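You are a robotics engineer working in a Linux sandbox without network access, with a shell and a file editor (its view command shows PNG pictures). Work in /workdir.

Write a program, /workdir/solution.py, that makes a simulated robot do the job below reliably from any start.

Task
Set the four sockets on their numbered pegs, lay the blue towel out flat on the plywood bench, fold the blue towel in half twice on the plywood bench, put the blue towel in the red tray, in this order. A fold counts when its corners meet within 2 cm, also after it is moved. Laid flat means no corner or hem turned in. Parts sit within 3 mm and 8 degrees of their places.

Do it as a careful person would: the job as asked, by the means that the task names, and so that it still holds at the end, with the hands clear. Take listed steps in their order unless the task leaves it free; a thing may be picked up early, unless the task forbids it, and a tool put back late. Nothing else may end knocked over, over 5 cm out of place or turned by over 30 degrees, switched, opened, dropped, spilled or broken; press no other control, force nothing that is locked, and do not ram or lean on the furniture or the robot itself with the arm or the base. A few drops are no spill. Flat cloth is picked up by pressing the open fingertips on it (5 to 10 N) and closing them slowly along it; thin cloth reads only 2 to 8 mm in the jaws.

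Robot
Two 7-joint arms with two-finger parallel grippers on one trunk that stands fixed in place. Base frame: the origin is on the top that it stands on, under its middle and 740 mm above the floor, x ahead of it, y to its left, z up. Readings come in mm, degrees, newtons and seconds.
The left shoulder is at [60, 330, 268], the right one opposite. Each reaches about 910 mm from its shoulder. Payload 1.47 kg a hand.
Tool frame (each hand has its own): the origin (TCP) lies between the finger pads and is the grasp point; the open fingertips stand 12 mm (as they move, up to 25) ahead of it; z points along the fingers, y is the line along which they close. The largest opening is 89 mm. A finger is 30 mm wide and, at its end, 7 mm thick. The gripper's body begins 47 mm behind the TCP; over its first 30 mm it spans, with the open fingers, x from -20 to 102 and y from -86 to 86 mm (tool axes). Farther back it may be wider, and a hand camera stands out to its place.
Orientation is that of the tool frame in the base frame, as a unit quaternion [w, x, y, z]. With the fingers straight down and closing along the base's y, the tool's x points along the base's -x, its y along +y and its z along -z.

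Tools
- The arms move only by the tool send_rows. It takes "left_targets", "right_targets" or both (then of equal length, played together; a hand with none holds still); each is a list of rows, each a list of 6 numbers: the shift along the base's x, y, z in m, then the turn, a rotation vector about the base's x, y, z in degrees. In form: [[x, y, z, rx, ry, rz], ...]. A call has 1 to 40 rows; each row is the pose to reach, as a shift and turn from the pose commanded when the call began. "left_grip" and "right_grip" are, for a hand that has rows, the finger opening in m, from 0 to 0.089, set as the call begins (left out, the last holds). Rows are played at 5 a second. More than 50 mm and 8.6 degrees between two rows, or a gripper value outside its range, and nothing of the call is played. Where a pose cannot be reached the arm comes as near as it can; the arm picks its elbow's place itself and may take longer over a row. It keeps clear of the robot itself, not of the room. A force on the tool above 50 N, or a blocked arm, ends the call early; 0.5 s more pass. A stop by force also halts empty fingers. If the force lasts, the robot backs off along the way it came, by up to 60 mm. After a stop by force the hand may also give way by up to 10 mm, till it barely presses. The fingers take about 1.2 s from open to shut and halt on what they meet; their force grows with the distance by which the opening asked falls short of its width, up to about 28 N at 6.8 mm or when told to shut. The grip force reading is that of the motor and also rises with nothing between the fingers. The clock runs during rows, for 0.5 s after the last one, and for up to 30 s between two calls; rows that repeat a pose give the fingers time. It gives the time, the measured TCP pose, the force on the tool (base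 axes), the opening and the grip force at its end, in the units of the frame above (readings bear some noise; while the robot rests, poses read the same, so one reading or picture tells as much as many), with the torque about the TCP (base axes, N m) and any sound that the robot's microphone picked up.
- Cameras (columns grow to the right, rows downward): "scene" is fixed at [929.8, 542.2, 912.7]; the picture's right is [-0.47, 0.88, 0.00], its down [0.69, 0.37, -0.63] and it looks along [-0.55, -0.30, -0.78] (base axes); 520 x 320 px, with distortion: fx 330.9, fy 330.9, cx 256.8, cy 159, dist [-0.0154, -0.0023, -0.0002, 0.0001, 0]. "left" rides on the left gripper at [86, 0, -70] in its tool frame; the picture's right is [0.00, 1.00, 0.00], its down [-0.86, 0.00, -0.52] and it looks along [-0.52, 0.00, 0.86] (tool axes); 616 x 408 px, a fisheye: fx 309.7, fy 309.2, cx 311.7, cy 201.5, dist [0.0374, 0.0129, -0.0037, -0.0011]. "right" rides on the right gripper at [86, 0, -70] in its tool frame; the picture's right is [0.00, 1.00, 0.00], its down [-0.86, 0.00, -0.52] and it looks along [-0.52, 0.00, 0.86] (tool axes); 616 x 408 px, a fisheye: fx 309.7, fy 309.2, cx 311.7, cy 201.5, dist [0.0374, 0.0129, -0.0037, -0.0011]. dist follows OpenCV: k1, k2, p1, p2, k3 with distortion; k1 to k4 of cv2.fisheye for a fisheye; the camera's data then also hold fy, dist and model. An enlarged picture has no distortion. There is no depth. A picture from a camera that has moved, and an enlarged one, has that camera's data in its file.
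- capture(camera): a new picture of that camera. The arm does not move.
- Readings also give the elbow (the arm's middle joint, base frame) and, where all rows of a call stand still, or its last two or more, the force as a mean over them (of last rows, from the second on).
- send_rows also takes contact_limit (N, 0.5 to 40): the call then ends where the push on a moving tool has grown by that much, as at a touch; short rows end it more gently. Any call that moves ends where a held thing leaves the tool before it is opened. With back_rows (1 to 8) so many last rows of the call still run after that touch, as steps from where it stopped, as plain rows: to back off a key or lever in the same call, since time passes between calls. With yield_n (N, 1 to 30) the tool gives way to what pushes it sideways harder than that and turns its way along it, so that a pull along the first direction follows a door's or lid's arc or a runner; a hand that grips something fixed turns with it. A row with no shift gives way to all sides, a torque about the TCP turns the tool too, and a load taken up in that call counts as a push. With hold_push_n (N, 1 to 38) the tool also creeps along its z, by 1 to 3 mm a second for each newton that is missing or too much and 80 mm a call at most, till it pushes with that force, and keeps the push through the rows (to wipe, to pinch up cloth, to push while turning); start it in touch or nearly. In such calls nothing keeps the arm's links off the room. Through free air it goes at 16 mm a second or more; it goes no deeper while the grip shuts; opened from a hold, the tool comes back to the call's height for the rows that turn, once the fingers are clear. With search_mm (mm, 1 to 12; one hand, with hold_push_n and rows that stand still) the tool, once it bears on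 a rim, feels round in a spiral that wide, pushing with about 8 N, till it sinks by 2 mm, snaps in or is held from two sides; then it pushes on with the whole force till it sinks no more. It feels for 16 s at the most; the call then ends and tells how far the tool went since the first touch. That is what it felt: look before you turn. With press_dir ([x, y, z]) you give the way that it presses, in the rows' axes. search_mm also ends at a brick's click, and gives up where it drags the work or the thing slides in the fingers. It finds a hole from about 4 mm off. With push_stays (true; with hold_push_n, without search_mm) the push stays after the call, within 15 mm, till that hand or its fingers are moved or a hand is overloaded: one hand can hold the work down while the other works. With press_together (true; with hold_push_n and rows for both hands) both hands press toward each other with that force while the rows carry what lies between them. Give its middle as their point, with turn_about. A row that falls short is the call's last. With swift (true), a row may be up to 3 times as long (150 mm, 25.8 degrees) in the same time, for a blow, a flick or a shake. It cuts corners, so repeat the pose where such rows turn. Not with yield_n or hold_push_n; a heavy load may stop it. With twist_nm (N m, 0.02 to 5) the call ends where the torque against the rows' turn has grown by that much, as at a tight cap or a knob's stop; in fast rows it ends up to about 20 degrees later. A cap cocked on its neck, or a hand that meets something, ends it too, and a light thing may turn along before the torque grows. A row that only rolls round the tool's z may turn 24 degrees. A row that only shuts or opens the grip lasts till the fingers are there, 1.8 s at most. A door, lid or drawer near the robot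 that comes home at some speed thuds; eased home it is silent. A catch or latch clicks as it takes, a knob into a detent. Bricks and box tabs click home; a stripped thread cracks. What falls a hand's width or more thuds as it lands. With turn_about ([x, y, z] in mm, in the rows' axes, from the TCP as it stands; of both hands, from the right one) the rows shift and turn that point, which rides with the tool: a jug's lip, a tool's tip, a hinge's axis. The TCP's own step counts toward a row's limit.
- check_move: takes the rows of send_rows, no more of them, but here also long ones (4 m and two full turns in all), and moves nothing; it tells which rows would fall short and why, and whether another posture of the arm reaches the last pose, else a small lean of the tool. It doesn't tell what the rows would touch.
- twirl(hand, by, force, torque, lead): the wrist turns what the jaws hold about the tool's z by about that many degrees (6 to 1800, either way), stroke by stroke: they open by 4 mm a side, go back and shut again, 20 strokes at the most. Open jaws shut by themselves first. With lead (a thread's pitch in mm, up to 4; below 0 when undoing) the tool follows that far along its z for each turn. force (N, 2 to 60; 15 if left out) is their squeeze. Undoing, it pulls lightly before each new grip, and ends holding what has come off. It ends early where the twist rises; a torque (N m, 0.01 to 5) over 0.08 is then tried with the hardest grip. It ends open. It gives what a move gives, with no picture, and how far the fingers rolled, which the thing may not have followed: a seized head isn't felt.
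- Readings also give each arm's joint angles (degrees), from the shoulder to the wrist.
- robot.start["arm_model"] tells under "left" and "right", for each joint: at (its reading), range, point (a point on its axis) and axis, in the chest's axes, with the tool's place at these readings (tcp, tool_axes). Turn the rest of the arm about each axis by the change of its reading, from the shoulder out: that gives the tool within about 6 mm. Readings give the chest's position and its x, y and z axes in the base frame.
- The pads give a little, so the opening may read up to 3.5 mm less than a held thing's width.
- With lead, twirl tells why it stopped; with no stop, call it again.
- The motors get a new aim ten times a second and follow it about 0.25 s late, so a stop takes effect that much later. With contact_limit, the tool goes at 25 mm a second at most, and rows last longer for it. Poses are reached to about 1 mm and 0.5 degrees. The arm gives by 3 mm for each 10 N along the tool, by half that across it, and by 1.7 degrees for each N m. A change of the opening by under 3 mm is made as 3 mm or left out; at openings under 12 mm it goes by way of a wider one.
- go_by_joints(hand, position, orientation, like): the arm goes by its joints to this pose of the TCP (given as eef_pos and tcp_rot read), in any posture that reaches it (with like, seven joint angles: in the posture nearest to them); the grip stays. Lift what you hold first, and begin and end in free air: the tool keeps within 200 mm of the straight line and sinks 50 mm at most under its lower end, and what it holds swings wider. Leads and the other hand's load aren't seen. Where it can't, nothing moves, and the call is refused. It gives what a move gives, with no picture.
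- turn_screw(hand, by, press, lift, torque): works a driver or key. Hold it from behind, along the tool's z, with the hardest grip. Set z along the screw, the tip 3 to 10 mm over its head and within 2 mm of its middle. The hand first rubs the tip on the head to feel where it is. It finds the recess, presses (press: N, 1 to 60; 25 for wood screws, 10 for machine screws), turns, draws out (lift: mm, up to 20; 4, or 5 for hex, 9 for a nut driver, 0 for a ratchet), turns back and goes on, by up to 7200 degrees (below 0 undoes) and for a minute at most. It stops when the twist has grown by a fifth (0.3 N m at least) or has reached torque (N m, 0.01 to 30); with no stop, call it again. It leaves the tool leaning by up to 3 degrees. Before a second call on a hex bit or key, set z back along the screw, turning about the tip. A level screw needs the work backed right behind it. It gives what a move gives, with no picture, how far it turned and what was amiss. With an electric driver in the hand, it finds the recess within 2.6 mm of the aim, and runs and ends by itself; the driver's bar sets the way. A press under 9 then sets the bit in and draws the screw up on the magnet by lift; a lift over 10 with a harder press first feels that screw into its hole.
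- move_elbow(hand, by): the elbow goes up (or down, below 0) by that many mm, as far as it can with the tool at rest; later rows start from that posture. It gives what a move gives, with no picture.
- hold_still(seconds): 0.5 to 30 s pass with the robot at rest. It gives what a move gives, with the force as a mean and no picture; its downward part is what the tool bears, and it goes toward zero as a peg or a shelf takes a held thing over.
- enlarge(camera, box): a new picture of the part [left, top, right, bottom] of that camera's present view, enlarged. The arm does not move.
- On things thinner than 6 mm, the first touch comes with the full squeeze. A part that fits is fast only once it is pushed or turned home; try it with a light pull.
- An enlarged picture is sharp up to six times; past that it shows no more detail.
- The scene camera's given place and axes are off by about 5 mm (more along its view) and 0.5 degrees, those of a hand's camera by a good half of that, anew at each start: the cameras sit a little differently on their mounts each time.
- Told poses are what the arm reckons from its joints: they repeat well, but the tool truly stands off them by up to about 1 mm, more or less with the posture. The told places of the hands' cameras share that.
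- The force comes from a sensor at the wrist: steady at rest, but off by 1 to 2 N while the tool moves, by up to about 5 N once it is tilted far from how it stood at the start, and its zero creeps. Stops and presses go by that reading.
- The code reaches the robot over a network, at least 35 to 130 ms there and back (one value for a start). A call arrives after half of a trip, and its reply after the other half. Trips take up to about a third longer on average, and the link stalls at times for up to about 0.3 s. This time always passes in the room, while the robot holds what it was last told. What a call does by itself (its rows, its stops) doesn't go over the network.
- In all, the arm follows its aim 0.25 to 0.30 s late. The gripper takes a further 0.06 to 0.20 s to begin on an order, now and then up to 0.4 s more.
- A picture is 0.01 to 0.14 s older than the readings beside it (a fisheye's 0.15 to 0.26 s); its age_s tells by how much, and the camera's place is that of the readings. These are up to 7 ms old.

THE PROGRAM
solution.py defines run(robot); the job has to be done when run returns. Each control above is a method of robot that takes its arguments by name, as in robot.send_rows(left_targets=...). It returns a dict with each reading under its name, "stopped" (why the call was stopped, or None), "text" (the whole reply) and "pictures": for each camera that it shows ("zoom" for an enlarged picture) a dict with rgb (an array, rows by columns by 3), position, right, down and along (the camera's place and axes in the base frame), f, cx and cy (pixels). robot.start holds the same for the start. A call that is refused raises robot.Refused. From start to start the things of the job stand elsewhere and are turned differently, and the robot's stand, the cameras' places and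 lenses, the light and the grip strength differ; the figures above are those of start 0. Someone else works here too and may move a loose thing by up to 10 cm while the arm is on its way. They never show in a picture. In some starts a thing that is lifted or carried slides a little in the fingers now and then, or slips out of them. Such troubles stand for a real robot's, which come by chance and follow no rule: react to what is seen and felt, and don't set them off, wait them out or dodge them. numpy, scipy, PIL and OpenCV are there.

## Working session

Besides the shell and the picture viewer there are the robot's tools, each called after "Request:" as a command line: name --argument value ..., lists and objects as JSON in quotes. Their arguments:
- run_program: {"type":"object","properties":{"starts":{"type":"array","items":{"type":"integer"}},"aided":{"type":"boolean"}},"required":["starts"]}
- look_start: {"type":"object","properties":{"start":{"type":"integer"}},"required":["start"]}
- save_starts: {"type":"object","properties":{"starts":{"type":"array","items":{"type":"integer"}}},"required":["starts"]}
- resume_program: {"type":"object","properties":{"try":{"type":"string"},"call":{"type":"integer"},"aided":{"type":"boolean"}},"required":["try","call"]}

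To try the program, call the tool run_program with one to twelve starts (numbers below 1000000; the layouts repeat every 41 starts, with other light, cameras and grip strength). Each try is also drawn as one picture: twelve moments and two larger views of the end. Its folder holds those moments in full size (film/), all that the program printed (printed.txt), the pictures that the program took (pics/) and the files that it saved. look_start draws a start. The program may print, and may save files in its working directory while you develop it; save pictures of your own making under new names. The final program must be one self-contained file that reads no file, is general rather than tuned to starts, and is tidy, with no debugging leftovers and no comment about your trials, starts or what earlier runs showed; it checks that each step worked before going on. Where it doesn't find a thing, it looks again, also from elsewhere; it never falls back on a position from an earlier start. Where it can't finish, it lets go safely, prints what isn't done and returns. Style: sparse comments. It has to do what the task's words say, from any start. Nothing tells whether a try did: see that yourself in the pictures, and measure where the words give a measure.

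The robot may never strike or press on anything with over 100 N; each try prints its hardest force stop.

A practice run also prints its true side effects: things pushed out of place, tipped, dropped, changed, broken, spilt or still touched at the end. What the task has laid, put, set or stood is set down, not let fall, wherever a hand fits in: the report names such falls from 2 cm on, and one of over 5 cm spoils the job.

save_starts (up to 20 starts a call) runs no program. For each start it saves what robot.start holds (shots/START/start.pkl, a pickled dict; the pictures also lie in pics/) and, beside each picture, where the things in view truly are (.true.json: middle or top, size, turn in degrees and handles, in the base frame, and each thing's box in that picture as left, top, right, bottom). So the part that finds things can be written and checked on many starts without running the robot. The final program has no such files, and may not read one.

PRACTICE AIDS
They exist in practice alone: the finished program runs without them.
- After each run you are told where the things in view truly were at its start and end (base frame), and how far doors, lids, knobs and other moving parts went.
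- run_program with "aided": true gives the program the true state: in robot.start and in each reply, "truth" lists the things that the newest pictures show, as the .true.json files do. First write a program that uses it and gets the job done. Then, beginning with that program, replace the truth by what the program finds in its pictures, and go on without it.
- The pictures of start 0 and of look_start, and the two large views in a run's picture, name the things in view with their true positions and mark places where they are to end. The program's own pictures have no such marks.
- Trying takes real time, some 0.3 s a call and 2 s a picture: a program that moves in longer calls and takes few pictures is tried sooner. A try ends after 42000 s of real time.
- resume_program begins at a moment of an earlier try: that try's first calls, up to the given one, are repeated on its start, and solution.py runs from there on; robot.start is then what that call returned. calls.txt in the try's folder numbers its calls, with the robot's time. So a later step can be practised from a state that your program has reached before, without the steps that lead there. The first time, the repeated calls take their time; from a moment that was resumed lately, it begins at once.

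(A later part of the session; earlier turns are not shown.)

```bash
cd /workdir && cat src/base.py src/arms.py
```

```text
import copy
import itertools
import math

import cv2
import numpy as np
from scipy import ndimage, optimize, spatial
from scipy.spatial.transform import Rotation

HANDS = ("left", "right")
OPEN = 89.0
UP = np.array([0.0, 0.0, 1.0])


class Trouble(Exception):
    pass


def other(hand):
    return "right" if hand == "left" else "left"


def wrap(angle, period=360.0):
    return (angle + period / 2) % period - period / 2


def unit(v):
    v = np.asarray(v, float)
    return v / max(np.linalg.norm(v), 1e-9)


def heading(v):
    return math.degrees(math.atan2(v[1], v[0]))


def toward(angle):
    return np.array([math.cos(math.radians(angle)), math.sin(math.radians(angle))])


def at(xy, z):
    return np.array([xy[0], xy[1], z], float)


def dist(a, b):
    return float(np.linalg.norm(np.asarray(a, float) - np.asarray(b, float)))


def across(v):
    return np.array([-v[1], v[0]])


def pose(xy, z, yaw, lean=(0.0, 0.0)):
    """Position, heading of the camera side, and the level direction (degrees long) in which the fingers swing."""
    return np.array([xy[0], xy[1], z, yaw, lean[0], lean[1]], float)


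def swing(lean):
    return Rotation.from_rotvec([lean[1], -lean[0], 0.0], degrees=True)


def tool_rot(p):
    return swing(p[4:]) * Rotation.from_euler("ZX", [p[3], 180.0], degrees=True)


def pose_of(pos, rot, near_yaw):
    fingers = rot.apply(UP)
    lean = unit(fingers[:2]) * math.degrees(math.acos(np.clip(-fingers[2], -1, 1)))
    yaw = heading((swing(lean).inv() * rot).apply([1, 0, 0]))
    return pose(pos, pos[2], near_yaw + wrap(yaw - near_yaw), lean)


def pitched(xy, z, yaw, pitch):
    return pose(xy, z, yaw, pitch * toward(yaw))


def raised(p, by):
    return p + [0, 0, by, 0, 0, 0]


class Picture:
    def __init__(self, data):
        self.data = data
        self.rgb = np.ascontiguousarray(data["rgb"]).astype(np.uint8)
        self.pos = np.array(data["position"], float)
        self.axes = np.array([data["right"], data["down"], data["along"]], float)
        self.f = np.array([data["f"], data.get("fy", data["f"])], float)
        self.c = np.array([data["cx"], data["cy"]], float)
        self.model = data.get("model")
        self.k = np.array(data.get("dist", np.zeros(5)), float)
        self.h, self.w = self.rgb.shape[:2]

    def project(self, points):
        q = (np.asarray(points, float) - self.pos) @ self.axes.T
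        k = self.k
        if self.model == "fisheye":
            r = np.maximum(np.hypot(q[..., 0], q[..., 1]), 1e-9)
            t = np.arctan2(r, q[..., 2])
            t2 = t * t
            bent = t * (1 + t2 * (k[0] + t2 * (k[1] + t2 * (k[2] + t2 * k[3]))))
            uv = q[..., :2] * (np.where(t < 1.4, bent, 9.0) / r)[..., None]
        else:
            uv = q[..., :2] / np.maximum(q[..., 2:], 1e-3)
            r2 = np.minimum((uv ** 2).sum(-1, keepdims=True), 2.0)
            uv = uv * (1 + r2 * (k[0] + r2 * k[1]))
        return uv * self.f + self.c

    def rays(self, pixels):
        uv = (np.asarray(pixels, float) - self.c) / self.f
        bent = np.maximum(np.linalg.norm(uv, axis=-1, keepdims=True), 1e-9)
        k, t = self.k, bent
        for _ in range(8):
            t2 = t * t
            if self.model == "fisheye":
                t = bent / (1 + t2 * (k[0] + t2 * (k[1] + t2 * (k[2] + t2 * k[3]))))
            else:
                t = bent / (1 + t2 * (k[0] + t2 * k[1]))
        if self.model != "fisheye":
            t = np.arctan(t)
        return np.concatenate([uv / bent * np.sin(t), np.cos(t)], -1) @ self.axes

    def on_plane(self, pixels, z):
        d = self.rays(pixels)
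        return self.pos + d * ((z - self.pos[2]) / np.minimum(d[..., 2:], -1e-3))

    def shows(self, points, margin=0):
        uv = self.project(points)
        return ((uv >= margin) & (uv <= np.array([self.w, self.h]) - 1 - margin)).all(-1)

    def sample(self, points, image):
        uv = self.project(points).astype(np.float32)
        return cv2.remap(image, uv[..., 0], uv[..., 1], cv2.INTER_LINEAR)

    def placed(self, pos, axes):
        twin = copy.copy(self)
        twin.pos, twin.axes = pos, axes
        return twin

    def nudged(self, error):
        """Corrected by a shift along the camera's own axes and a roll."""
        turn = Rotation.from_rotvec(error[3] * self.axes[2], degrees=True)
        return self.placed(self.pos + error[:3] @ self.axes, turn.apply(self.axes))


class Grid:
    """A raster on the bench: columns along x, rows along y."""

    def __init__(self, centre, half, step):
        self.step = step
        self.shape = tuple(int(2 * h / step) + 1 for h in np.broadcast_to(half, 2)[::-1])
        self.origin = np.asarray(centre[:2], float) - (np.array(self.shape[::-1]) - 1) * step / 2

    def points(self, z=0.0):
        v, u = np.indices(self.shape)
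        return np.dstack([self.origin[0] + u * self.step, self.origin[1] + v * self.step, np.full(self.shape, z)])

    def xy(self, cells):
        return self.origin + np.asarray(cells, float) * self.step

    def cells(self, xy):
        return (np.asarray(xy, float)[..., :2] - self.origin) / self.step
class Arms:
    """Both arms in absolute terms. Yaw is not wrapped, so that it follows the last joint."""

    def __init__(self, robot):
        self.robot = robot
        self.now = {}
        self.aim = {}
        self.moving = False
        self.note(robot.start)
        model = robot.start["arm_model"]
        self.shoulder = {h: np.array(model[h]["point"][0]) + robot.start["chest position"] for h in HANDS}
        for hand in HANDS:
            sign = -np.sign(model[hand]["axis"][0][2])
            self.aim[hand] = pose(self.pos(hand), 0, self.azimuth(hand, self.pos(hand)) + sign * self.joints(hand)[6])
            self.settle(hand)

    def note(self, reply):
        self.now.update({k: v for k, v in reply.items() if k != "pictures"})
        return reply

    def pos(self, hand):
        return np.array(self.now[hand + "_eef_pos"], float)

    def rot(self, hand):
        w, x, y, z = self.now[hand + "_tcp_rot"]
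        return Rotation.from_quat([x, y, z, w])

    def force(self, hand):
        return np.array(self.now[hand + "_wrist_force"], float)

    def width(self, hand):
        return float(self.now[hand + "_grip_width"])

    def joints(self, hand):
        return np.array(self.now[hand + "_joint angles"], float)

    def outward(self, hand, xy):
        return unit(np.asarray(xy[:2]) - self.shoulder[hand][:2])

    def azimuth(self, hand, xy):
        return heading(self.outward(hand, xy))

    def radius(self, hand, xy):
        return dist(xy[:2], self.shoulder[hand][:2])

    def wrist(self, hand, p):
        """Where the wrist comes to stand, from the shoulder."""
        return p[:3] + swing(p[4:]).apply(at(-76 * self.outward(hand, p), 247)) - self.shoulder[hand]

    def stretch(self, hand, p):
        wrist = self.wrist(hand, p)
        if wrist[2] < 0 and math.hypot(*wrist[:2]) < 300:
            wrist[2] = 0
        return float(np.linalg.norm(wrist))

    def strain(self, hand, p):
        """How awkward a pose is for the arm."""
        twist, stretch = abs(p[3] - self.azimuth(hand, p)), self.stretch(hand, p)
        apart = min(self.radius(other(hand), p[:3] + swing(p[4:]).apply(UP * back)) for back in (80, 247))
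        if twist > 155 or not 130 < stretch < 665 or apart < 228 or abs(heading(self.wrist(hand, p))) > 135:
            return math.inf
        return ((twist / 100) ** 2 + (max(0, 190 - stretch) / 25) ** 2 + (max(0, stretch - 570) / 40) ** 2
                + (max(0, 280 - apart) / 30) ** 2 + math.hypot(*p[4:]) / 30)

    def reaching(self, hand, xy, z, yaw=None):
        """Fingers as nearly down as the arm's length allows."""
        yaw = self.aim[hand][3] if yaw is None else yaw
        out = self.outward(hand, xy)
        sense = 1 if self.stretch(hand, pose(xy, z, yaw)) > 400 else -1
        for lean in range(0, 64, 3):
            p = pose(xy, z, yaw, sense * lean * out)
            if 190 < self.stretch(hand, p) < 620:
                break
        return p

    def settle(self, hand):
        """Take the measured pose as the commanded one."""
        self.aim[hand] = pose_of(self.pos(hand), self.rot(hand), self.aim[hand][3])

    def easy_yaw(self, hand, xy, yaw, period=360.0):
        """The equivalent of yaw that keeps the last joint nearest its middle."""
        middle = self.azimuth(hand, xy)
        return middle + wrap(yaw - middle, period)

    def here(self, hand, xy=None, z=None, yaw=None, lean=None):
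        now = self.aim[hand]
        return pose(now if xy is None else xy, now[2] if z is None else z,
                    now[3] if yaw is None else yaw, now[4:] if lean is None else lean)

    def rows(self, hand, poses):
        start = self.aim[hand]
        back = tool_rot(start).inv()
        return [[float(v) for v in np.r_[(p[:3] - start[:3]) / 1000, (tool_rot(p) * back).as_rotvec(degrees=True)]]
                for p in poses]

    def send(self, tracks, grips=None, **options):
        """One call; tracks maps a hand to its poses, row by row. Tells whether it was cut short."""
        for hand, poses in tracks.items():
            options[hand + "_targets"] = self.rows(hand, poses)
        for hand, opening in (grips or {}).items():
            options[hand + "_grip"] = float(np.clip(opening, 0, OPEN)) / 1000
        reply = self.note(self.robot.send_rows(**options))
        self.moving = True
        halt = reply["stopped"] or next((key for key in reply if "out of reach" in key), None)
        for hand, poses in tracks.items():
            self.aim[hand] = np.array(poses[-1], float)
            if halt or "hold_push_n" in options:
                self.settle(hand)
        return halt

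    def tracks(self, ways, speed):
        """Rows through the way points of each hand, leg by leg in step."""
        here = {h: self.aim[h] for h in ways}
        tracks = {h: [] for h in ways}
        for leg in range(len(next(iter(ways.values())))):
            count = 0
            for h in ways:
                step = ways[h][leg] - here[h]
                sinking = step[2] < 0 and ways[h][leg][2] < 130
                count = max(count, math.ceil(np.linalg.norm(step[:3]) / min(speed / 5, 48) - 0.01),
                            math.ceil(-step[2] / 18 - 0.01) * sinking,
                            math.ceil((abs(step[3]) + np.linalg.norm(step[4:])) / 8.4 - 0.01))
            for h in ways:
                tracks[h] += list(np.linspace(here[h], ways[h][leg], count + 1)[1:])
                here[h] = ways[h][leg]
        return {h: t or [ways[h][-1]] for h, t in tracks.items()}

    def way(self, hand, goal, z, start=None):
        """Up to height z, round the arm's own foot, and down."""
        start = self.aim[hand] if start is None else start
        a, b = raised(start, max(0, z - start[2])), raised(goal, max(0, z - goal[2]))
        points, first, last = [a], self.azimuth(hand, a), self.azimuth(hand, b)
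        nearest = min(self.radius(hand, p) for p in np.linspace(a, b, 11))
        if nearest < 220 and abs(last - first) > 30:
            for share in np.linspace(0, 1, 2 + int(abs(last - first) / 30))[1:-1]:
                radius = max(230, (1 - share) * self.radius(hand, a) + share * self.radius(hand, b))
                xy = self.shoulder[hand][:2] + radius * toward(first + share * (last - first))
                points.append(np.r_[xy, (a + share * (b - a))[2:]])
        return points + [b, goal]

    def withdraw(self, hand, z):
        """Up to height z; where that is barred, back along the fingers or away from the robot."""
        for _ in range(4):
            p = self.aim[hand]
            if p[2] > z - 3 or not self.attempt({hand: [self.here(hand, z=z)]}):
                return
            p = self.aim[hand]
            for way in (swing(p[4:]).apply(UP), at(unit(p[:2]), 1), at(self.outward(hand, p), 1),
                        at(self.outward(other(hand), p), 0.3)):
                steps = [p + np.r_[d * way, 0, 0, 0] for d in (10, 20, 30)]
                if self.possible({hand: steps}) and not self.attempt({hand: steps[-1:]}):
                    break

    def unwind(self, hand):
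        """Into a plain posture ahead of the shoulder, where rows lead nowhere."""
        self.withdraw(hand, 220)
        goal = pose(self.shoulder[hand][:2] + [330, 0], 320, 0)
        x, y, z, w = tool_rot(goal).as_quat()
        try:
            self.note(self.robot.go_by_joints(hand=hand, position=goal[:3].tolist(), orientation=[w, x, y, z],
                                              like=[0, -10, 0, 120, 0, 60, 0]))
            self.aim[hand], self.moving = goal, True
            self.settle(hand)
        except self.robot.Refused:
            pass

    def possible(self, ways):
        here = {h: self.aim[h] for h in ways}
        tracks = {h: [] for h in ways}
        for leg in zip(*ways.values()):
            if all(np.allclose(p, here[h]) for h, p in zip(ways, leg)):
                continue
            count = 1 + int(max(np.abs(p - here[h])[3:].sum() for h, p in zip(ways, leg)) / 60)
            for h, p in zip(ways, leg):
                tracks[h] += list(np.linspace(here[h], p, count + 1)[1:])
                here[h] = p
        if not any(tracks.values()):
            return True
        picks = np.unique(np.linspace(0, max(map(len, tracks.values())) - 1, 40).round().astype(int))
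        try:
            reply = self.robot.check_move(**{h + "_targets": self.rows(h, np.array(t)[picks]) for h, t in tracks.items()})
        except self.robot.Refused:
            return False
        return not any("fall short" in key for key in reply)

    def attempt(self, ways, speed=240.0, grips=None, **options):
        tracks = self.tracks(ways, speed)
        while True:
            total = len(next(iter(tracks.values())))
            count = 1
            while count < min(40, total) and all(
                    np.abs(t[count][3:] - self.aim[h][3:]).sum() < 170 for h, t in tracks.items()):
                count += 1
            halt = self.send({h: t[:count] for h, t in tracks.items()}, grips, **options)
            if halt or count == total:
                return halt
            tracks, grips = {h: t[count:] for h, t in tracks.items()}, None

    def follow(self, ways, **options):
        halt = self.attempt(ways, **options)
        if halt:
            raise Trouble("a move was cut short: " + halt)

    def move(self, hand, *way, grip=None, **options):
        self.follow({hand: list(way)}, grips=None if grip is None else {hand: grip}, **options)

    def grip(self, hands, opening, rows=1, **options):
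        hands = [hands] if isinstance(hands, str) else hands
        return self.send({h: [self.aim[h]] * rows for h in hands}, {h: opening for h in hands}, **options)

    def wait(self, seconds):
        self.note(self.robot.hold_still(seconds=seconds))
        self.moving = False
```

```bash
cd /workdir && cat src/cloth.py
```

```text
LONG, SHORT = 450.0, 292.0
TRAY = np.array([310.0, 240.0])


class Tip:
    """A corner of an outline, from the stretch of outline round it."""

    def __init__(self, line, index):
        self.xy = line[index]
        self.ways = [line.take(index + sense * np.arange(240), 0, mode="wrap") for sense in (1, -1)]
        arms = [way[4:31] for way in self.ways]
        self.sides = [unit(arm[-8:].mean(0) - arm[:8].mean(0)) for arm in arms]
        self.inward = unit(self.sides[0] + self.sides[1])
        self.angle = (heading(self.sides[1]) - heading(self.sides[0])) % 360
        self.flaw = abs(self.angle - 90) / 4 + max(
            np.abs((arm - self.xy) @ across(side)).max() for arm, side in zip(arms, self.sides))


class Hem:
    """One side of a square corner: how far it is seen to run straight, and how far there is cloth along it."""

    def __init__(self, sheet, tip, side):
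        self.tip, self.way = tip, tip.ways[side]
        k = 25
        while k < 228 and unit(self.way[k + 10] - self.way[k]) @ unit(self.way[k] - tip.xy) > 0.87:
            k += 1
        self.end = self.way[k + 3]
        self.along, self.free = unit(self.way[k] - tip.xy), dist(self.end, tip.xy)
        self.inside = across(self.along) * (1 - 2 * side)
        self.reach = self.free
        while self.reach < 500 and max(sheet.depth(self.place(self.reach, d)) for d in (5, 20)) > 0:
            self.reach += 4

    def place(self, along, inside):
        return self.tip.xy + along * self.along + inside * self.inside

    def spot(self, along):
        """Just inside the hem, this far from the corner."""
        return self.way[np.argmin(abs((self.way[:int(self.free / 2) + 8] - self.tip.xy) @ self.along - along))] + 16 * self.inside


class Sheet:
    """The towel's outline as seen from above, counter-clockwise in steps of 2 mm."""

    def __init__(self, bench, pictures, near, z=2.0, half=480, step=2.0):
        grid = Grid(near, half, step)
        points = grid.points(z)
        blue, best = np.zeros(grid.shape, np.float32), np.zeros(grid.shape)
        for picture in pictures:
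            cloth = clothy(picture)
            clear = (cloth | woody(picture) | dyed(picture, 0)).astype(np.uint8)
            clear = cv2.morphologyEx(clear, cv2.MORPH_CLOSE, np.ones((7, 7)))
            clear[:235 if picture.model == "fisheye" else None] = 1
            weight = (picture.sample(points, clear.astype(np.float32)) > 0.99) / np.linalg.norm(points - picture.pos, axis=2)
            blue = np.where(weight > best, picture.sample(points, cloth.astype(np.float32)), blue)
            best = np.maximum(best, weight)
        mask = (blue > 0.5) & ~bench.lookup(bench.wall, points)
        mask = cv2.morphologyEx(mask.astype(np.uint8), cv2.MORPH_CLOSE, np.ones((3, 3)))
        contours = cv2.findContours(mask, cv2.RETR_EXTERNAL, cv2.CHAIN_APPROX_NONE)[0]
        contours = [c for c in contours if cv2.contourArea(c) * step ** 2 > 1200 and bench.lookup(bench.top, grid.xy(c)).any()]
        if not contours:
            raise Trouble("the towel is not in sight")
        contour = max(contours, key=cv2.contourArea)[::-1, 0]
        hidden = cv2.dilate((best == 0).astype(np.uint8), np.ones((5, 5)), borderValue=1)[contour[:, 1], contour[:, 0]]
        self.hidden = grid.xy(contour[hidden > 0])
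        line = ndimage.gaussian_filter1d(grid.xy(contour), 1.0, axis=0, mode="wrap")
        line = np.r_[line, line[:1]]
        run = np.r_[0, np.cumsum(np.linalg.norm(np.diff(line, axis=0), axis=1))]
        self.line = np.column_stack([np.interp(np.arange(0, run[-1], 2), run, v) for v in line.T])
        self.polygon = self.line.astype(np.float32)
        self.area = cv2.contourArea(self.polygon)
        box = cv2.boxPoints(cv2.minAreaRect(self.polygon)).astype(float)
        self.box = box if dist(box[0], box[1]) > dist(box[1], box[2]) else np.roll(box, 1, 0)
        self.middle, self.axis = box.mean(0), unit(self.box[1] - self.box[0])

        a, b = (np.roll(self.line, k, 0) - self.line for k in (-14, 14))
        angles = (np.arctan2(b[:, 1], b[:, 0]) - np.arctan2(a[:, 1], a[:, 0])) % (2 * math.pi)
        sharp = (angles == ndimage.minimum_filter1d(angles, 21, mode="wrap")) & (angles < 2.45)
        self.tips = [Tip(self.line, i) for i in np.flatnonzero(sharp)]

    def depth(self, xy):
        """How far inside the outline a point lies."""
        return cv2.pointPolygonTest(self.polygon, (float(xy[0]), float(xy[1])), True)

    def nearest(self, xy):
        return self.line[np.argmin(np.linalg.norm(self.line - xy, axis=1))]

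    def tip_near(self, xy, within):
        tip = min(self.tips, key=lambda t: dist(t.xy, xy), default=None)
        if tip is None or dist(tip.xy, xy) > within:
            raise Trouble("the towel does not lie as expected")
        return tip

    def slide(self, seen, xy):
        """By how much the outline round xy lies elsewhere in a later view."""
        points, tree = self.line[np.linalg.norm(self.line - xy, axis=1) < 70], spatial.cKDTree(seen.line)
        shift = np.zeros(2)
        for _ in range(40):
            gaps, nearest = tree.query(points + shift)
            shift += np.average(seen.line[nearest] - points - shift, 0, 1 / (8 + gaps))
        if np.median(gaps) > 4 or np.linalg.norm(shift) > 30:
            raise Trouble("the towel does not lie as expected")
        return shift

    def long_hems(self):
        hems = [Hem(self, tip, side) for tip in self.tips if tip.flaw < 10 for side in (0, 1)]
        return [hem for hem in hems if 340 < hem.reach < 475 and hem.free > 80]

    def corners(self):
        """The points of the outline that reach farthest into the corners of its box."""
        ways = [unit(unit(c - self.box[i - 1]) + unit(c - self.box[i - 3])) for i, c in enumerate(self.box)]
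        return np.array([self.line[np.argmax(self.line @ way)] for way in ways])

    def misfit(self, length, width):
        """By how much the outline departs from a rectangle of this size."""
        corners = self.corners()
        ideal = (np.array([-1, 1, 1, -1]) * length + 1j * np.array([-1, -1, 1, 1]) * width) / 2
        seen = (corners - corners.mean(0)) @ [1, 1j]
        turn = (seen * ideal.conj()).sum()
        turn /= abs(turn)
        local = (self.line - corners.mean(0)) @ [1, 1j] / turn
        rim = np.maximum(abs(local.real) - length / 2, abs(local.imag) - width / 2)
        return float(max(np.abs(seen - ideal * turn).max(), np.abs(rim).max()))


class Tray:
    """The rectangle that best parts red from plywood."""

    def __init__(self, pictures, near):
        grid = Grid(near, 360, 3)
        red = sum(p.sample(grid.points(24), dyed(p, 0).astype(np.float32) - woody(p)) for p in pictures)
        offsets = Grid((0, 0), 225, 3).points()[..., :2]
        best = -math.inf
        for yaw in range(0, 180, 2):
            self.middle, self.yaw = np.zeros(2), yaw
            gap = self.gap(offsets)
            score = cv2.filter2D(red, -1, -np.sign(gap) * np.where(abs(gap) < 20, 1, 0.2 * (gap < 0)))
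            if score.max() > best:
                best, found = score.max(), (grid.xy(np.unravel_index(score.argmax(), score.shape)[::-1]), yaw)
        self.middle, self.yaw = found
        self.sure = best > 1500

    def gap(self, xy):
        """How far outside the rim these points lie."""
        e = toward(self.yaw)
        return (abs((xy - self.middle) @ np.array([e, across(e)]).T) - TRAY / 2).max(-1)
```

```bash
cd /workdir && cat src/towel.py
```

```text
HOVER = 150.0


def on_tips(xy, z, yaw, lean):
    """The pose that has the shut fingertips at this place."""
    p = pose(xy, z, yaw, lean)
    p[:3] += swing(p[4:]).apply(24 * UP)
    return p


def tips_of(p):
    return p[:3] - swing(p[4:]).apply(24 * UP)


def shifted(p, by):
    return p + np.r_[by, 0, 0, 0, 0]


class Spot:
    """A place to pinch. From a closer view, update tells where it has got to."""

    def __init__(self, xy, closing, update, layers=1, thinnest=0.0):
        self.xy, self.closing, self.update, self.layers, self.thinnest = xy, closing, update, layers, thinnest
        self.opening, self.push = {0: (0, 8), 1: (36, 7)}.get(layers, (43, 10))

    @classmethod
    def on(cls, sheet, xy, closing):
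        return cls(xy, closing, lambda seen: xy + sheet.slide(seen, xy))


class ClothHands:
    """Pinching, hanging and laying, with the choice of where."""

    def __init__(self, worker):
        self.worker, self.arms, self.eyes, self.bench = worker, worker.arms, worker.eyes, worker.bench
        self.holding = set()

    def map_room(self, tray):
        bench = self.bench
        xy = bench.grid.points()[..., :2]
        bench.relief = np.maximum(130.0 * ndimage.binary_dilation(bench.wall), 30.0 * (abs(tray.gap(xy) + 2) < 9))
        free = bench.top & (tray.gap(xy) > 0) & (bench.rail.gap(xy) > 0) & (np.linalg.norm(xy, axis=2) > 55)
        for hand in HANDS:
            free &= np.linalg.norm(xy - self.arms.shoulder[hand][:2], axis=2) > 68
        self.room = (ndimage.distance_transform_edt(free) - ndimage.distance_transform_edt(~free)) * bench.grid.step
        cells = xy[::4, ::4][self.room[::4, ::4] > 10]
        self.cells = cells[self.awkward("left", cells) + self.awkward("right", cells) < 40]
        self.centre = self.cells[np.argmin(self.cramped(self.cells, 250) / 20 + self.awkward_pair(
            self.cells + [0, 230], self.cells - [0, 230]))]

    def cramped(self, xy, margin):
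        return (np.maximum(0, margin - self.bench.lookup(self.room, xy)) / 10) ** 2

    def awkward(self, hand, xy):
        """A quick guess at the strain of working at these places."""
        own, apart = (np.linalg.norm(xy - self.arms.shoulder[h][:2], axis=-1) for h in (hand, other(hand)))
        return ((np.maximum(0, 300 - own) / 45) ** 2 + (np.maximum(0, own - 540) / 55) ** 2
                + (np.maximum(0, 300 - apart) / 30) ** 2 + (np.maximum(0, 130 - xy[..., 0]) / 30) ** 2)

    def awkward_pair(self, a, b):
        sine = (a - b)[..., 1] / np.linalg.norm(a - b, axis=-1)
        return np.minimum(self.awkward("left", a) + self.awkward("right", b) + 2 * (1 - sine) ** 4,
                          self.awkward("left", b) + self.awkward("right", a) + 2 * (1 + sine) ** 4)

    def aloft(self, hand, xy, z, yaw):
        """The fingertips at this place, as nearly down as the arm's length allows."""
        out = self.arms.outward(hand, xy)
        sense = 1 if self.arms.stretch(hand, on_tips(xy, z, yaw, (0, 0))) > 400 else -1
        for lean in range(0, 64, 3):
            p = on_tips(xy, max(z, 7 + lean / 4), yaw, sense * lean * out)
            if 190 < self.arms.stretch(hand, p) < 610:
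                break
        return p

    def toil(self, hand, p, opening=40):
        """The strain of a pose; without bound where the hand would touch something other than the bench."""
        points = p[:3] + tool_rot(p).apply(hand_points(opening))
        height = self.bench.height(points[:, :2], margin=6, cloth=0)
        return math.inf if ((height > 0) & (points[:, 2] < height + 5)).any() else self.arms.strain(hand, p)

    def clash(self, poses):
        a, b = (p[:3] + tool_rot(p).apply(hand_points(40)) for p in poses)
        return (max(0, 45 - np.linalg.norm(a[:, None] - b, axis=2).min()) / 10) ** 2

    def pinches(self, hand, spot):
        options = []
        for turn, pitch in itertools.product((90, -90), (0, -12, -24, 12, 24)):
            yaw = self.arms.easy_yaw(hand, spot.xy, spot.closing + turn)
            p = on_tips(spot.xy + np.sign(pitch) * 8 * toward(yaw), abs(pitch) / 4, yaw, pitch * toward(yaw))
            options.append((self.toil(hand, p) + abs(pitch) / (2 if spot.thinnest else 15), p))
        return sorted((o for o in options if o[0] < math.inf), key=lambda o: o[0])

    def hover(self, p):
        return raised(p, HOVER - p[2])

    def approach(self, grips):
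        """Brings the hands, one after the other, over their pinches if the way down is open."""
        arms = self.arms
        for order in itertools.permutations(grips):
            ways = {hand: [arms.aim[hand]] for hand in grips}
            for hand in order:
                for p in arms.way(hand, self.hover(grips[hand][0]), TRAVEL):
                    for h in grips:
                        ways[h].append(p if h == hand else ways[h][-1])
            if arms.possible({h: ways[h] + [grips[h][0]] for h in grips}):
                for hand in order:
                    p, spot = grips[hand]
                    arms.move(hand, *arms.way(hand, self.hover(p), TRAVEL), grip=spot.opening)
                return True
        return False

    def glance(self, hand, near):
        return Sheet(self.bench, [self.eyes.look(hand)], near, half=300, step=1.0)

    def touch(self, hand, p):
        self.arms.move(hand, raised(p, 16))
        if not self.arms.attempt({hand: [raised(p, -5)]}, contact_limit=4):
            raise Trouble("the fingers met nothing")
        self.holding.add(hand)

    def pinch(self, hand, p, spot):
        arms = self.arms
        self.touch(hand, p)
        arms.grip(hand, 0, rows=2, hold_push_n=spot.push, press_dir=[0, 0, -1])
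        if arms.width(hand) < spot.thinnest:
            arms.grip(hand, spot.opening)
            arms.grip(hand, 0, rows=2, hold_push_n=spot.push + 3, press_dir=[0, 0, -1])
        if arms.width(hand) < 0.7:
            raise Trouble("the pinch is empty")

    def scoop(self, hand, p, spot):
        """The inner finger pins the layers, the outer one sweeps their edges up against it."""
        arms, inward = self.arms, toward(spot.closing)
        self.touch(hand, p + np.r_[0, 0, 0, 0, 3 * inward])
        p = raised(arms.aim[hand], -2)
        arms.move(hand, p)
        for opening in (35, 27, 19, 12, 0):
            step = shifted(p, (spot.opening - max(opening, 6)) / 2 * inward)
            arms.send({hand: [raised(step, fingertip(opening) - fingertip(spot.opening))]}, {hand: opening})
        if arms.width(hand) < spot.thinnest:
            raise Trouble("the pinch is too thin")

    def pat(self, tip):
        """Presses a curled corner down with shut fingertips."""
        spot = Spot(tip.xy + 14 * tip.inward, heading(tip.inward), None, layers=0)
        options = [(cost, hand, p) for hand in HANDS for cost, p in self.pinches(hand, spot)]
        for _, hand, p in sorted(options, key=lambda o: o[0])[:4]:
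            self.worker.park(other(hand))
            if self.approach({hand: (p, spot)}):
                self.arms.move(hand, raised(p, 12))
                self.arms.attempt({hand: [raised(p, -5)]}, contact_limit=spot.push)
                self.arms.move(hand, self.hover(p))
                return

    def take(self, options):
        """Each option is a cost and, hand by hand, a pose and its spot."""
        for _, grips in sorted(options, key=lambda o: o[0])[:8]:
            if len(grips) == 1 and not self.holding:
                self.worker.park(other(*grips))
            if self.approach(grips):
                for hand, (p, spot) in grips.items():
                    p = shifted(p, spot.update(self.glance(hand, p)) - spot.xy)
                    self.arms.move(hand, self.hover(p))
                    (self.scoop if spot.layers > 2 else self.pinch)(hand, p, spot)
                return list(grips)
        raise Trouble("the towel is out of reach")

    def pairings(self, first, second):
        for a, b in (HANDS, HANDS[::-1]):
            crossing = 2 * (1 - self.worker.side(a) * unit(first.xy - second.xy)[1]) ** 4
            for (cost, p), (more, q) in itertools.product(self.pinches(a, first), self.pinches(b, second)):
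                yield cost + more + crossing + self.clash((p, q)), {a: (p, first), b: (q, second)}

    def line(self):
        """Middle, heading and length of the line from the right fingertips to the left."""
        a, b = (tips_of(self.arms.aim[hand])[:2] for hand in HANDS)
        return (a + b) / 2, 90 + wrap(heading(a - b) - 90), dist(a, b)

    def abreast(self, stations, turns):
        """Way points of both hands; a station is a line's middle, heading, length and height."""
        return {hand: [self.aloft(hand, middle + self.worker.side(hand) * span / 2 * toward(angle), z, angle + turns[hand])
                       for middle, angle, span, z in stations] for hand in HANDS}

    def lay_places(self, shape, span, drag, onward):
        """Where to lay a hanging sheet: cost, middle and heading of the held line, direction of travel."""
        rim = np.concatenate([np.linspace(a, b, 6) for a, b in zip(shape, np.roll(shape, 1, 0))])
        places = []
        for angle, side in itertools.product(range(0, 181, 10), (1, -1)):
            e = toward(angle)
            n = side * across(e)

            def place(s, t):
                return self.cells + s * e - t * n

            cost = np.max([self.cramped(place(s, t), 40) + self.cramped(place(s, t + drag), 10) / 3 for s, t in rim], 0)
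            cost += self.awkward("left", place(span / 2, 0)) + self.awkward("right", place(-span / 2, 0))
            cost += 2 * (1 - e[1]) ** 4 + onward(place, side)
            for _ in range(2):
                best = int(np.argmin(cost))
                places.append((cost[best], self.cells[best], angle, n))
                cost = cost + 99 * (np.linalg.norm(self.cells - self.cells[best], axis=1) < 35)
        return sorted(places, key=lambda p: p[0])

    def turns(self):
        return {hand: self.arms.aim[hand][3] - self.line()[1] for hand in HANDS}

    def hoist(self, z, longest, line=None):
        """Lifts what both hands hold, where it is or to the given line, and pulls it taut. Gives the span."""
        arms, turns = self.arms, self.turns()
        middle, angle, span = self.line()
        if line is None:
            stations = [(middle, angle, span - 6, height) for height in (z / 3, 2 * z / 3, z)]
        else:
            arms.follow({h: [self.aloft(h, tips_of(arms.aim[h]), 240, arms.aim[h][3])] for h in HANDS}, speed=150)
            stations, turns = [(*line, z)], dict.fromkeys(HANDS, -90)
        arms.follow(self.abreast(stations, turns), speed=130)
        middle, angle, _, _ = stations[-1]

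        def tension():
            return (arms.force("right") - arms.force("left"))[:2] @ toward(angle) / 2

        slack = tension()
        for _ in range(4):
            if not arms.attempt(self.abreast([(middle, angle, longest, z)], turns), contact_limit=2.2) or tension() > slack + 1.3:
                break
        self.check_hold()
        return self.line()[2]

    def check_hold(self):
        if min(self.arms.width(hand) for hand in self.holding) < 0.5:
            raise Trouble("the towel slipped")

    def descent(self, hang, drag):
        """How far short of its end and how high the held edge goes while a hanging sheet is laid."""
        taut = [(hang * u ** 2 + drag * (0.6 * u ** 3 + 0.4 * u), hang * u) for u in (0.85, 0.65, 0.45, 0.25)]
        return [(hang + drag + 45, hang + 22), *taut, (0, 7)]

    def lay(self, shape, drag, onward):
        """Draws what hangs between the hands down on the bench; shape is its outline along and behind the held line."""
        arms, turns = self.arms, self.turns()
        middle, angle_now, span = self.line()
        hang = max(t for _, t in shape)
        options = []
        for cost, end, angle, n in self.lay_places(shape, span, drag, onward)[:16]:
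            down = [(end - back * n, angle, span - 3, z) for back, z in self.descent(hang, drag)]
            over = [(middle + s * (down[0][0] - middle), angle_now + s * (angle - angle_now), *down[0][2:])
                    for s in (0.25, 0.5, 0.75, 1)]
            over, down = self.abreast(over, turns), self.abreast(down, turns)
            cost += sum(max(self.toil(hand, p) for p in down[hand]) for hand in HANDS)
            options.append((cost + abs(angle - angle_now) / 60, (end, angle, n), over, down))
        for cost, place, over, down in sorted(options, key=lambda o: o[0]):
            if cost < math.inf and arms.possible({hand: over[hand] + down[hand] for hand in HANDS}):
                arms.follow(over, speed=140)
                arms.wait(0.5)
                self.check_hold()
                arms.follow(down, speed=110)
                self.release()
                return place
        raise Trouble("there is no room for the towel")

    def release(self):
        hands, self.holding = list(self.holding), set()
        self.arms.grip(hands, 30)
        self.arms.attempt({hand: [raised(self.arms.aim[hand], 100)] for hand in hands})

    def trail(self, hand):
        """Hangs the towel from one hand, draws its lowest corner along the bench and takes that with the other."""
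        arms, free = self.arms, other(hand)
        self.worker.park(free)
        options, side = [], self.worker.side(hand)
        for angle in range(15 * side, 180 * side, 15 * side):
            d = toward(angle)
            cost = sum(self.cramped(self.cells + t * d, room) for t, room in ((-160, 50), (0, 110), (100, 100), (170, 40)))
            cost += self.awkward(free, self.cells) + self.awkward(hand, self.cells + 260 * d) / 3 + 3 * (1 - abs(d[1])) ** 2
            cost += (np.maximum(0, np.linalg.norm(self.cells - 170 * d - arms.shoulder[hand][:2], axis=1) - 480) / 50) ** 2
            tail, now, yaw = self.cells[np.argmin(cost)], tips_of(arms.aim[hand]), angle - 90 * side
            way = [self.aloft(hand, now, max(now[2], 200), arms.aim[hand][3])]
            way += [self.aloft(hand, tail + t * d, z, yaw) for t, z in ((-170, 540), (-110, 470), (40, 360), (260, 330))]
            options.append((cost.min() + max(arms.strain(hand, p) for p in way[1:]) / 3, tail, d, way))
        for cost, tail, d, way in sorted(options, key=lambda o: o[0])[:8]:
            if arms.possible({hand: way}):
                break
        else:
            raise Trouble("there is no room for the towel")
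        arms.move(hand, *way[:2], speed=200)
        arms.wait(1)
        arms.move(hand, *way[2:], speed=130)
        self.check_hold()
        spot = Spot(tail + 20 * d, heading(d), None)
        if not any(self.approach({free: (p, spot)}) for _, p in self.pinches(free, spot)):
            raise Trouble("the towel's end is out of reach")
        sheet = self.glance(free, tail)
        tip = min((t for t in sheet.tips if min([99] + [dist(t.xy, xy) for xy in sheet.hidden]) > 10),
                  key=lambda t: t.xy @ d, default=None)
        if tip is None:
            raise Trouble("the towel's end is not in sight")
        self.take(self.corner_options(sheet, tip, (free,)))

    def corner_options(self, sheet, tip, hands=HANDS):
        for hand, turn in itertools.product(hands, (0, 30, -30, 60, -60)):
            spot = Spot.on(sheet, tip.xy + 26 * tip.inward, heading(tip.inward) + turn)
            for cost, p in self.pinches(hand, spot)[:4]:
                untwisted = self.worker.side(hand) * toward(p[3]) @ across(tip.inward)
                yield cost + abs(turn) / 30 - untwisted, {hand: (p, spot)}

    def let_go(self):
        """Puts down whatever is still held, in the open."""
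        arms = self.arms
        held = [hand for hand in self.holding if arms.width(hand) > 0.4 and arms.pos(hand)[2] > 45]
        if held:
            high = max(arms.pos(hand)[2] for hand in held) > 100
            shift = (self.centre - np.mean([arms.aim[hand][:2] for hand in held], 0)) * high
            places = {h: tips_of(arms.aim[h])[:2] + shift for h in held}
            yaws = {h: arms.aim[h][3] + (arms.azimuth(h, places[h]) - arms.azimuth(h, arms.aim[h])) * (len(held) == 1)
                    for h in held}
            if high:
                arms.attempt({h: [self.aloft(h, places[h], max(arms.aim[h][2], 250), yaws[h])] for h in held}, speed=150)
                arms.attempt({h: [self.aloft(h, tips_of(arms.aim[h]), 70, arms.aim[h][3])] for h in held}, speed=150)
            arms.attempt({h: [self.aloft(h, tips_of(arms.aim[h]), 12, arms.aim[h][3])] for h in held}, contact_limit=4)
        if self.holding:
            self.release()
        for hand in HANDS:
            arms.withdraw(hand, HOVER)
```

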